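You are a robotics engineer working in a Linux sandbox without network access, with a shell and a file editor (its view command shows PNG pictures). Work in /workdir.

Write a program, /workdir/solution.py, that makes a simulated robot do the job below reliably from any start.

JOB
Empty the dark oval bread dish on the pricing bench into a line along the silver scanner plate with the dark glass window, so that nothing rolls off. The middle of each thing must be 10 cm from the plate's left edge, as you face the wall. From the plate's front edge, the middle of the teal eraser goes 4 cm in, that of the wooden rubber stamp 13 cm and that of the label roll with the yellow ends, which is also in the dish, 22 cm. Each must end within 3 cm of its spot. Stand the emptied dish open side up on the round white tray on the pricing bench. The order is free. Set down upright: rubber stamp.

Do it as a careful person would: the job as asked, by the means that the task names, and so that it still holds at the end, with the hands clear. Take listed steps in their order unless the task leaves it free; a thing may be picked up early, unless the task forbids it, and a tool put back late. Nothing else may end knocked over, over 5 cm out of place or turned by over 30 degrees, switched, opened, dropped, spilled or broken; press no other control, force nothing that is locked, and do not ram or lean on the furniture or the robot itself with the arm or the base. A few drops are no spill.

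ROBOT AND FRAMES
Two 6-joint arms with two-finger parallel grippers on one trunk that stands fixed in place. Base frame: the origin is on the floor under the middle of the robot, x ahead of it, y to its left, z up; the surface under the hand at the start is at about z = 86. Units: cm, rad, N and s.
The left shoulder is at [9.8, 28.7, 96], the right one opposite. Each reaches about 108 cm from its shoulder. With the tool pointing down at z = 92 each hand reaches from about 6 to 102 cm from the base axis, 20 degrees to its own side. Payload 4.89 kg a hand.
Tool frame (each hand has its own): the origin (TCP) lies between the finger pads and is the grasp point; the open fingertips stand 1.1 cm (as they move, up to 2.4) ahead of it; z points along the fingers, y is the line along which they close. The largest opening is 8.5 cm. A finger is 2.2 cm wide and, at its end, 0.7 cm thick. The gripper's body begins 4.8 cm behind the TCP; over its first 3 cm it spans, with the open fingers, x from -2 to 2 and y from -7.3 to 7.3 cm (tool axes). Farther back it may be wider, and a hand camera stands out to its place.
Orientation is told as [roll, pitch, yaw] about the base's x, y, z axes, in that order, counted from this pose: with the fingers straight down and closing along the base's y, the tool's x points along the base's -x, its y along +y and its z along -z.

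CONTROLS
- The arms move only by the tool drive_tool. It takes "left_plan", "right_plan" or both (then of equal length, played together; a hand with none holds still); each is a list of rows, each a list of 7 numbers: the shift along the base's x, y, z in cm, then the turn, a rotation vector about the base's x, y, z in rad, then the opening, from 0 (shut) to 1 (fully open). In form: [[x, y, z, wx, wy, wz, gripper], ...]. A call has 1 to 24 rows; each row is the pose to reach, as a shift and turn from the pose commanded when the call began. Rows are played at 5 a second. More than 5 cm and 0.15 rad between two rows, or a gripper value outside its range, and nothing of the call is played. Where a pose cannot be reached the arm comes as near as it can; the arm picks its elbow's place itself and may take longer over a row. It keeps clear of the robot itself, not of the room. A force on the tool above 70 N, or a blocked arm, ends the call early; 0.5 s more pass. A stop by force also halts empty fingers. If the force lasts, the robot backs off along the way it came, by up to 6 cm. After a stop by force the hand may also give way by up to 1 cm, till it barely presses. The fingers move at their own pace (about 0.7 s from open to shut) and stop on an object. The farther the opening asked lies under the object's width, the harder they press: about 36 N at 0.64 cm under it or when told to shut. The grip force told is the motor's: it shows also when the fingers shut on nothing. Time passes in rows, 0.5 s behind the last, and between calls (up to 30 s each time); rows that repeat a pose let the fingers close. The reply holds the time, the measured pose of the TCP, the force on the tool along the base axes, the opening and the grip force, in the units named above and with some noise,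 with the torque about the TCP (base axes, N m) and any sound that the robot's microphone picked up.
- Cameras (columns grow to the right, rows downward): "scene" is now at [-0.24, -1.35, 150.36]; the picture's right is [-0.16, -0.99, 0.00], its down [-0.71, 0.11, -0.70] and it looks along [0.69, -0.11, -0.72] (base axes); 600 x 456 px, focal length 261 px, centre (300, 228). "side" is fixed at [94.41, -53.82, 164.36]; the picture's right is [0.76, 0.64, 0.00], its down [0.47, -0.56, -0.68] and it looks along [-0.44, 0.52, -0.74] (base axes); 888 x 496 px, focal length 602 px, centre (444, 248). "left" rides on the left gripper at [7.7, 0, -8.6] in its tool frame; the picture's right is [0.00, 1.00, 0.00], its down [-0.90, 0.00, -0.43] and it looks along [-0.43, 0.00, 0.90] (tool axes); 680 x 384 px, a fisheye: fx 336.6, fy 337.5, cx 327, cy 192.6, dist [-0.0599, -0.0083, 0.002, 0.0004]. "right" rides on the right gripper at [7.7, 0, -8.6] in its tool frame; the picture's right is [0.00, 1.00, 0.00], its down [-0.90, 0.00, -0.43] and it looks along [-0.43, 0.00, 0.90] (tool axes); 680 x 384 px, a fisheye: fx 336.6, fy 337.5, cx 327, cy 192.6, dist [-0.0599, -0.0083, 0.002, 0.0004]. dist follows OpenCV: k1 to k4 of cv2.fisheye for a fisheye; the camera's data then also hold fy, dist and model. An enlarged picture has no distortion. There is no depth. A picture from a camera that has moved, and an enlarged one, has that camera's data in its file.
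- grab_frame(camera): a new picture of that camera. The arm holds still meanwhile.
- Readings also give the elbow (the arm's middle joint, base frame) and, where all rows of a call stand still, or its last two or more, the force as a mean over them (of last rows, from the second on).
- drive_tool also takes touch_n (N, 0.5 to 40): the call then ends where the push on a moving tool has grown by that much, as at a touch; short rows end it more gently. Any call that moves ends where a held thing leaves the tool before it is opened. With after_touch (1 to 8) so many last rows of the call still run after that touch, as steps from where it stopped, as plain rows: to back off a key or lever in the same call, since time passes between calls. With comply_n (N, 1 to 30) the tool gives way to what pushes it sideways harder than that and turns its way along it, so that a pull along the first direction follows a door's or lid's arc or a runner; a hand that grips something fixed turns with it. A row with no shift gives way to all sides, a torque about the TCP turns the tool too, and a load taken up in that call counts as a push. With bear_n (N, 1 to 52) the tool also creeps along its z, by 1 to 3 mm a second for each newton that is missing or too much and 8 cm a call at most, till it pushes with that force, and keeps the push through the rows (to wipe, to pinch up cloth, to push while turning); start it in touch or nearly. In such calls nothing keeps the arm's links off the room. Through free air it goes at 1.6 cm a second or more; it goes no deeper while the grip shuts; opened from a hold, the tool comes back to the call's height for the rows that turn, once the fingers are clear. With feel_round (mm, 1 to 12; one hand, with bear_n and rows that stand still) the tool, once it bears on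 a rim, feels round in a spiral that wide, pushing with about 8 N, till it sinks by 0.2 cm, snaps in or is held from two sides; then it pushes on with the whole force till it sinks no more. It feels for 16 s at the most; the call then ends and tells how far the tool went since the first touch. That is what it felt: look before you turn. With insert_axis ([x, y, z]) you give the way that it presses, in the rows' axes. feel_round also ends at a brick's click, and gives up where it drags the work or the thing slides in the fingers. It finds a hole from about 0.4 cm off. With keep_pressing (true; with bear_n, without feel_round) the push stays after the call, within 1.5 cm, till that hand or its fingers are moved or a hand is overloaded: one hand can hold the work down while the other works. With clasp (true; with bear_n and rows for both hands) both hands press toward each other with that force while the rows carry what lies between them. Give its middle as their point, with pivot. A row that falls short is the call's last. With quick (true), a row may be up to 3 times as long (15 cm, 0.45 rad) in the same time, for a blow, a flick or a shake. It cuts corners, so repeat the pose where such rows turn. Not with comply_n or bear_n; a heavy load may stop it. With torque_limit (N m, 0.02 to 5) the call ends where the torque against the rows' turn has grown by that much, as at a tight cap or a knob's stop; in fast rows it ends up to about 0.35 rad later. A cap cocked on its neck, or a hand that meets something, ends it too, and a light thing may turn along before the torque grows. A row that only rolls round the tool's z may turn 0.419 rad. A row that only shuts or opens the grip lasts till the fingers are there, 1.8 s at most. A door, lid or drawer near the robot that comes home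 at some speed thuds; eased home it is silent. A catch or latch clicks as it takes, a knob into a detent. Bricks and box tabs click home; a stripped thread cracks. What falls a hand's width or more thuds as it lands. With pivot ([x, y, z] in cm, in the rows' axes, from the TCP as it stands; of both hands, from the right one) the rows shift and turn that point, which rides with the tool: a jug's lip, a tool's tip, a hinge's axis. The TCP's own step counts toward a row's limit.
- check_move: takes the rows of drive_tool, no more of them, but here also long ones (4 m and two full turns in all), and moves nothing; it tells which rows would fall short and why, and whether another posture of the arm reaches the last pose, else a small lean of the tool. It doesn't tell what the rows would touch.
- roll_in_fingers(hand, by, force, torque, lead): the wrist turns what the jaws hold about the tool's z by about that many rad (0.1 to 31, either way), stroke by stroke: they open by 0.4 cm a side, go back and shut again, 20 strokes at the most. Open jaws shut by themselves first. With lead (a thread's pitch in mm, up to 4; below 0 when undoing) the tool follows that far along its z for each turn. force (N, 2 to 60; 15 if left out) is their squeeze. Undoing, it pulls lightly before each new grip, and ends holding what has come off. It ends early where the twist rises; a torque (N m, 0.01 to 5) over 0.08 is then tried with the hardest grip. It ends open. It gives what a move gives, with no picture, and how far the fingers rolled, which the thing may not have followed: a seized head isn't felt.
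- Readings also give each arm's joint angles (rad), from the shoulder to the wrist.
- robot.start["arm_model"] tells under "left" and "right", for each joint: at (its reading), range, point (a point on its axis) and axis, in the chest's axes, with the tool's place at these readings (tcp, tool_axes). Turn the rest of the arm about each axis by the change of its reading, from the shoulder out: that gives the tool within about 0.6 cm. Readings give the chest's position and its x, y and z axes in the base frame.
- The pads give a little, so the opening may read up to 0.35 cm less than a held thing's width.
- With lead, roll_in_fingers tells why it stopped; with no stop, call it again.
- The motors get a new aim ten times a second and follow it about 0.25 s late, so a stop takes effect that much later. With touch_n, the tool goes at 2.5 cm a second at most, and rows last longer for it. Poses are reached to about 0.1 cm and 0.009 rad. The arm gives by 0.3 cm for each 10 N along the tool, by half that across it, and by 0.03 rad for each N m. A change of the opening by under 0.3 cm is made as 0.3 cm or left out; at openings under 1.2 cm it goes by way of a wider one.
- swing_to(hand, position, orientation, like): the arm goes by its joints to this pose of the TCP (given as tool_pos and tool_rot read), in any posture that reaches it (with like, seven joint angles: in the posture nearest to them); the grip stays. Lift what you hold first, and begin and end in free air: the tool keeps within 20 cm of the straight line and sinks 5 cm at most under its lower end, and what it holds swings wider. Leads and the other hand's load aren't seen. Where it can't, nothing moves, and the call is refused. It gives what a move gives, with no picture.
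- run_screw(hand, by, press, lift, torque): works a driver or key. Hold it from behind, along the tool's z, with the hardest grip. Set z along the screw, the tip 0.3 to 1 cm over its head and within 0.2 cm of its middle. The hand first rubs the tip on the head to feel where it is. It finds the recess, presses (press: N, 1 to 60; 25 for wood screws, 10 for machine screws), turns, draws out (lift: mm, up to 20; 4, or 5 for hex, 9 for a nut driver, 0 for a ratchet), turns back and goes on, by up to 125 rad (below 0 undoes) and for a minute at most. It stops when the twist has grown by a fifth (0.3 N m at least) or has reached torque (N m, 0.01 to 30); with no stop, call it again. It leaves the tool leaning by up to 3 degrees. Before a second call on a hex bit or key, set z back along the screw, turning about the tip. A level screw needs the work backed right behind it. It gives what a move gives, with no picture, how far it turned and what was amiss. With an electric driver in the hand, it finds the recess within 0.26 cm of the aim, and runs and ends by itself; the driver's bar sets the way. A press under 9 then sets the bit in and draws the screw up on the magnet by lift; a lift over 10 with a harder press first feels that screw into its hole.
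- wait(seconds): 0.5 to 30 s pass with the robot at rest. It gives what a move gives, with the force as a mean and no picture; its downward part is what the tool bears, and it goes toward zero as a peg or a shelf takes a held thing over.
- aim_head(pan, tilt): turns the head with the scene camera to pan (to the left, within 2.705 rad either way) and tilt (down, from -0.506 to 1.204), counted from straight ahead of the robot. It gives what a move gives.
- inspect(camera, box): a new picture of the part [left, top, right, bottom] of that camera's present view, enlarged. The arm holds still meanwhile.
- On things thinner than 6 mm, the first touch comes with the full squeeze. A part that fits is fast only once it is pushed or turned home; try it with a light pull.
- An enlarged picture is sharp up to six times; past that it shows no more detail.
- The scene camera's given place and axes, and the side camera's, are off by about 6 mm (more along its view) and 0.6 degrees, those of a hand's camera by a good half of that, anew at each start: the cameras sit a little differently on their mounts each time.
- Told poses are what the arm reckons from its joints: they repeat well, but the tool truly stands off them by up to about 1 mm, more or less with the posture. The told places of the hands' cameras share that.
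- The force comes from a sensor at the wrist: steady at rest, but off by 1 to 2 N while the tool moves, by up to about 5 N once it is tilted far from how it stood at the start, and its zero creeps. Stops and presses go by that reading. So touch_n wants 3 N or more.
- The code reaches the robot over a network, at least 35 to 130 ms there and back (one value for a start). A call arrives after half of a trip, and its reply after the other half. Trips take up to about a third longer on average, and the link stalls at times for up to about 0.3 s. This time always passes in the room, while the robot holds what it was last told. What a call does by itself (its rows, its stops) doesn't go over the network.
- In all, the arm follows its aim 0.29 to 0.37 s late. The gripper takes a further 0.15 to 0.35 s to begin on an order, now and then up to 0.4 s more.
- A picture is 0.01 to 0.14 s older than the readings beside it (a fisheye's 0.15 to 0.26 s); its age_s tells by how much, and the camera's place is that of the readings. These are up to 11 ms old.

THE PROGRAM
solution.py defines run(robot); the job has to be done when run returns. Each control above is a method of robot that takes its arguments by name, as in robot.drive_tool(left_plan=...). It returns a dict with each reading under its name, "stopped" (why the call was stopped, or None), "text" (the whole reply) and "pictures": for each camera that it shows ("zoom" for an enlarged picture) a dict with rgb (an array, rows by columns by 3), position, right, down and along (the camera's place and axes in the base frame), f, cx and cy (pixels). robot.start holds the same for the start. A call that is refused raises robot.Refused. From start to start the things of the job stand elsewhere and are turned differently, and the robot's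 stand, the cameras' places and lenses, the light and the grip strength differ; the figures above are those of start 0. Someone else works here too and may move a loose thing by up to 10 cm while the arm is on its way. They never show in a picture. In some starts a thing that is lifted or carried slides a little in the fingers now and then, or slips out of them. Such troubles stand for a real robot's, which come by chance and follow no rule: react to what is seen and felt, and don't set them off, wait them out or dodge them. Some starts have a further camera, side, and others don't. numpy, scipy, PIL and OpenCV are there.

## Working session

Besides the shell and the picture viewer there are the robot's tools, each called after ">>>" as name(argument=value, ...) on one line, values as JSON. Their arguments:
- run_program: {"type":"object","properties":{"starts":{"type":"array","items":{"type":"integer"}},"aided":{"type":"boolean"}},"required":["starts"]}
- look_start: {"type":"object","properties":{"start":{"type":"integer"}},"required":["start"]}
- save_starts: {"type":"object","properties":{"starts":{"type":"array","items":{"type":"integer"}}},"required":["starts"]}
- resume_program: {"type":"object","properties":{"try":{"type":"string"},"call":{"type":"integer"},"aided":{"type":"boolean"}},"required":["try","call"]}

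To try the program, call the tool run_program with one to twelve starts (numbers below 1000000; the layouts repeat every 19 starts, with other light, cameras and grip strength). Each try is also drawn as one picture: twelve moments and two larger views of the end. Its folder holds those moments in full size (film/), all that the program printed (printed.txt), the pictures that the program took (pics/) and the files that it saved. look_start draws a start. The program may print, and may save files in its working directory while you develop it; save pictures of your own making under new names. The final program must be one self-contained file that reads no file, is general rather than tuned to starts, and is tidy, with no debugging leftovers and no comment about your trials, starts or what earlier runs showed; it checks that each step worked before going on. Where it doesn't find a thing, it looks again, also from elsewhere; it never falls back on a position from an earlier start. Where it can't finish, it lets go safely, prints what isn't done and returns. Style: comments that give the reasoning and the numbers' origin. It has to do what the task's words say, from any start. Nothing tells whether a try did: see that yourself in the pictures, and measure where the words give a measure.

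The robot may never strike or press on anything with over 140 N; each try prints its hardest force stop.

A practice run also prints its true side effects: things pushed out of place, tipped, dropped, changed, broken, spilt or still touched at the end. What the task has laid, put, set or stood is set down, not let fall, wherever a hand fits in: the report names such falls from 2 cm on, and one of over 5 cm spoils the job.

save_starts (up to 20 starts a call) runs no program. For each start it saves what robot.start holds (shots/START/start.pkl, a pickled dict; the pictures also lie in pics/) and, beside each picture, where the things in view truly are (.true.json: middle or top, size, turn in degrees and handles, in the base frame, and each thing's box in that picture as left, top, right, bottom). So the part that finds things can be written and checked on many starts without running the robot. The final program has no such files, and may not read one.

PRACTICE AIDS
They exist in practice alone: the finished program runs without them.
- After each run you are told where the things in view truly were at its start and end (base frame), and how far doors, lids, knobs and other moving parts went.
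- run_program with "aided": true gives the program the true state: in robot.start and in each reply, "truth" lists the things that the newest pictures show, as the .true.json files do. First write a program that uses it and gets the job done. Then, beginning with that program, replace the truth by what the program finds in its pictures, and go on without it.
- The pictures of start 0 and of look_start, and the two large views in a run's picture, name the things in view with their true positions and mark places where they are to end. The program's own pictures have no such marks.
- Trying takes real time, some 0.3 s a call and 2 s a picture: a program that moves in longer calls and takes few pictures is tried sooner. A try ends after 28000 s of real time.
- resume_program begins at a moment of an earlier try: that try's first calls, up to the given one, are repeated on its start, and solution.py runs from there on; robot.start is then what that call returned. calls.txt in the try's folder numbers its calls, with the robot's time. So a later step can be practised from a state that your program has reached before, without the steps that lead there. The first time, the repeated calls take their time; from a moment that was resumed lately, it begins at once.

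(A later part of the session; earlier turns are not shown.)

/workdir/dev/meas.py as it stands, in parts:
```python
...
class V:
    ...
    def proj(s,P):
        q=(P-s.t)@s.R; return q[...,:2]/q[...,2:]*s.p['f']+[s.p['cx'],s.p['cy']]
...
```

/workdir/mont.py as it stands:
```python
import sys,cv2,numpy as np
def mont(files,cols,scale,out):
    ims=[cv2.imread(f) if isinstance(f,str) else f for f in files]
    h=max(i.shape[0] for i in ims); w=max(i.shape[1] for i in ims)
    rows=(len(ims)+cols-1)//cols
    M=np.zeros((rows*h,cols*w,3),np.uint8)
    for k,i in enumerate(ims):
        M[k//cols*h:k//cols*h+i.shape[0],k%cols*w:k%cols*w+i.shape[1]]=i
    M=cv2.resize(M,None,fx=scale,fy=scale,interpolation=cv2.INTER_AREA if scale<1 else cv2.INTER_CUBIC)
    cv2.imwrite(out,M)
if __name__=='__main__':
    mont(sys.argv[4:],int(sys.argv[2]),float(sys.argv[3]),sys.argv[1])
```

```bash
cd /workdir; cat > dev/meas3.py <<'E'
import sys; sys.path.insert(0,'dev')
from meas import *
D=pickle.load(open('runs/004_start1/data.pkl','rb')); E=pickle.load(open('runs/005_start1/data.pkl','rb')); cal=np.load('dev/cal1.npy')
t=np.linspace(0,2*np.pi,90)
def ring(a,b,z,n=2): return np.c_[a*np.sign(np.cos(t))*abs(np.cos(t))**(2/n),b*np.sign(np.sin(t))*abs(np.sin(t))**(2/n),z+0*t]
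def draw(v,curves,c,yaw,half,size=600):
    R=Rot.from_euler('z',yaw,degrees=True); u0=v.proj(np.array(c)+[0,0,3.5]); k=size/(2*half*v.p['f']/np.linalg.norm(v.t-c))
    M=np.array([[k,0,size/2-k*u0[0]],[0,k,size/2-k*u0[1]]]); im=cv2.warpAffine(v.rgb[...,::-1].copy(),M,(size,size),flags=cv2.INTER_CUBIC)
    im=(255*(im/255.)**.65).astype(np.uint8)
    for C in curves:
        uv=v.proj(R.apply(C)+c)*k+M[:,2]
        for p in uv: cv2.circle(im,(int(round(p[0])),int(round(p[1]))),0,(0,255,0),-1)
    return im
st=[ring(3.1,1.6,.45,30),ring(3.1,1.6,1.9,30)]+[ring(r,r,z) for r,z in [(.95,2),(.75,3),(.85,4),(1.35,5.2),(1.56,6.2),(1.2,7.2),(.1,7.8)]]
def dense(C): return np.concatenate([np.linspace(a,b,1+int(np.linalg.norm(b-a)/.08)) for a,b in zip(C,C[1:])])
st=[dense(c) for c in st]
di=[dense(ring(a,a*6.55/13.2,z,2.7)) for a,z in [(8.4,0),(9.5,2),(10.5,4),(11.4,5.4),(13.2,6.6)]]
ims=[draw(V(D[i]['pic'],cal),st,[46.9,14.7,86.4],-99,5.5) for i in (12,8)]+[draw(V(E[7]['pic'],cal),st,[80,14.9,86.2],-91,5.5)]+[draw(V(D[i]['pic'],cal),di,[49,12,86],-90,h) for i,h in ((14,16),(12,13),(8,16))]
mont(ims,3,1,'v/a.png')
E
python3 dev/meas3.py
cat > dev/col.py <<'E'
import pickle,json,glob,cv2,numpy as np
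H=np.zeros((100,360))
for f in glob.glob('shots/*/start.pkl'):
    d=pickle.load(open(f,'rb'))
    for c in ('left','right','scene'):
        rgb=cv2.GaussianBlur(d['pictures'][c]['rgb'].astype(np.float32),(0,0),.8)
        px=rgb.reshape(-1,3); m=px.mean(1); px=px[(m>40)&(px.max(1)<240)]; cast=np.median(px/px.mean(1)[:,None],0)
        hsv=cv2.cvtColor(rgb/cast.astype(np.float32),cv2.COLOR_RGB2HSV)
        T={t['name']:t for t in json.load(open(f.replace('start.pkl',f'pics/000_{c}.true.json')))['things']}
        if 'bread dish' not in T: continue
        l,t,r,b=T['bread dish']['box']; h=hsv[max(t,0):b,max(l,0):r].reshape(-1,3); h=h[h[:,2]>35]
        np.add.at(H,(np.minimum(99,(h[:,1]*100).astype(int)),h[:,0].astype(int)%360),1)
        if c=='left':
            o=[]
            for lo,hi in((10,40),(40,75),(160,210)):
                k=h[(h[:,0]>lo)&(h[:,0]<hi)&(h[:,1]>.33)]; o.append(np.median(k,0).round(2).tolist() if len(k)>10 else None)
            print(f.split('/')[1],cast.round(2),int(np.median(px)),[[round(x,2) for x in k] if k else k for k in o])
im=cv2.applyColorMap((np.log1p(H)/np.log1p(H.max())*255).astype(np.uint8),cv2.COLORMAP_JET); im=cv2.resize(im,None,fx=3,fy=3,interpolation=0)
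for k in range(0,360,20): cv2.putText(im,str(k),(k*3,295),0,.4,(255,255,255)); cv2.line(im,(k*3,280),(k*3,300),(255,255,255))
for k in range(0,100,10): cv2.putText(im,str(k),(900,k*3),0,.4,(255,255,255))
cv2.imwrite('v/b.png',im)
E
python3 dev/col.py
```

```text
3 [0.97 1.01 1.02] 121 [[29.21, 0.47, 119.18], [51.15, 0.49, 153.39], [188.15, 0.44, 111.15]]
69 [1.03 0.99 0.98] 138 [[29.92, 0.46, 122.35], [52.55, 0.46, 176.83], [186.34, 0.52, 117.15]]
23 [1.04 0.99 0.96] 127 [[29.03, 0.44, 99.22], [51.2, 0.49, 151.12], [188.19, 0.43, 113.9]]
33 [1.03 0.99 0.98] 130 [[29.05, 0.45, 115.9], [50.76, 0.49, 168.75], [187.24, 0.44, 119.17]]
8 [1.01 1.   0.99] 123 [[29.33, 0.48, 104.87], [50.98, 0.49, 154.7], [187.67, 0.46, 111.23]]
5 [1.03 1.01 0.96] 155 [[29.79, 0.48, 117.14], [52.68, 0.44, 193.57], [185.55, 0.55, 126.3]]
17 [1.03 0.99 0.98] 141 [[29.12, 0.45, 131.49], [51.17, 0.48, 183.76], [187.94, 0.43, 140.97]]
35 [1.01 1.   0.99] 155 [[29.08, 0.44, 112.06], [51.22, 0.47, 185.8], [186.91, 0.46, 131.1]]
26 [1.03 1.   0.97] 147 [[29.52, 0.47, 106.78], [50.92, 0.47, 175.02], [186.18, 0.51, 106.4]]
27 [1.05 0.99 0.96] 146 [[32.88, 0.46, 90.51], [50.48, 0.47, 201.21], [185.28, 0.51, 133.09]]
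21 [1.03 1.   0.97] 153 [[29.31, 0.48, 110.29], [49.8, 0.46, 200.27], [185.46, 0.51, 127.55]]
9 [1.02 0.99 0.99] 131 [[28.92, 0.44, 122.63], [50.81, 0.49, 172.01], [188.59, 0.4, 131.06]]
2 [1.04 1.   0.97] 143 [[29.29, 0.47, 106.24], [51.05, 0.49, 181.24], [188.11, 0.41, 124.54]]
11 [1.05 1.01 0.95] 138 [[29.33, 0.46, 126.66], [51.32, 0.48, 175.83], [187.4, 0.47, 126.11]]
25 [1.01 0.99 0.99] 154 [[29.49, 0.46, 158.51], [51.26, 0.48, 197.42], [188.71, 0.4, 148.78]]
13 [1.05 1.   0.95] 147 [[29.29, 0.44, 131.99], [50.88, 0.48, 191.44], [187.96, 0.41, 136.87]]
6 [1.06 1.   0.94] 130 [[28.98, 0.44, 99.48], [51.27, 0.49, 151.94], [187.23, 0.46, 107.7]]
14 [1.01 1.   0.99] 116 [[29.13, 0.45, 85.93], [51.05, 0.49, 134.86], [187.52, 0.45, 101.16]]
19 [1.08 0.99 0.93] 151 [[29.28, 0.45, 123.02], [50.96, 0.48, 179.44], [187.21, 0.45, 124.73]]
29 [1.03 0.99 0.97] 155 [[29.25, 0.46, 133.38], [51.12, 0.48, 199.19], [186.98, 0.46, 136.37]]
30 [1.03 1.01 0.96] 147 [[29.36, 0.44, 113.63], [51.54, 0.48, 187.96], [187.22, 0.5, 135.91]]
24 [1.07 0.98 0.95] 153 [[29.36, 0.48, 112.66], [52.57, 0.44, 193.82], [185.55, 0.52, 129.74]]
36 [1. 1. 1.] 135 [[28.91, 0.45, 123.56], [50.61, 0.49, 175.82], [187.62, 0.43, 127.36]]
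7 [1.05 1.   0.95] 149 [[29.65, 0.47, 121.6], [52.19, 0.47, 183.05], [186.39, 0.53, 125.96]]
0 [1.02 1.   0.99] 134 [None, [49.4, 0.47, 162.34], None]
31 [1.06 0.99 0.95] 146 [[29.65, 0.47, 118.31], [51.68, 0.47, 183.09], [185.68, 0.48, 122.12]]
22 [1.06 0.99 0.95] 148 [[29.42, 0.46, 130.05], [51.01, 0.48, 195.12], [186.94, 0.46, 131.53]]
20 [1.02 0.99 0.99] 145 [[29.43, 0.47, 121.3], [50.67, 0.47, 200.95], [186.34, 0.52, 130.24]]
10 [1.02 0.99 0.98] 137 [[28.99, 0.44, 107.33], [51.1, 0.48, 162.33], [186.93, 0.46, 110.28]]
18 [1.16 0.97 0.87] 142 [[29.54, 0.47, 111.92], [51.31, 0.48, 174.23], [186.1, 0.49, 115.35]]
15 [1.03 1.   0.98] 140 [[29.23, 0.43, 119.43], [51.47, 0.48, 172.73], [188.0, 0.45, 120.37]]
32 [1.05 1.   0.95] 128 [[29.51, 0.49, 109.34], [50.84, 0.47, 164.75], [186.03, 0.49, 102.1]]
37 [1.04 0.99 0.96] 149 [[29.29, 0.45, 129.87], [51.04, 0.48, 200.16], [187.12, 0.45, 134.26]]
12 [1.04 0.99 0.97] 155 [[29.3, 0.47, 119.01], [50.93, 0.46, 190.85], [185.66, 0.49, 125.99]]
16 [1.08 1.   0.93] 124 [[29.54, 0.47, 102.55], [50.79, 0.48, 154.3], [186.84, 0.49, 104.28]]
50 [1.03 1.   0.97] 141 [[29.42, 0.46, 112.75], [50.75, 0.48, 174.79], [186.42, 0.49, 111.94]]
4 [1.   0.99 1.01] 151 [[29.49, 0.45, 107.99], [51.03, 0.47, 191.79], [186.53, 0.5, 128.19]]
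1 [1.03 0.99 0.98] 154 [[29.75, 0.46, 127.12], [50.93, 0.47, 193.11], [186.33, 0.5, 126.01]]
28 [1.03 0.99 0.98] 134 [[29.11, 0.47, 115.97], [50.55, 0.49, 169.75], [188.15, 0.4, 119.37]]
34 [1.05 1.   0.95] 142 [[28.99, 0.43, 121.0], [51.46, 0.49, 165.86], [187.96, 0.44, 113.04]]
```

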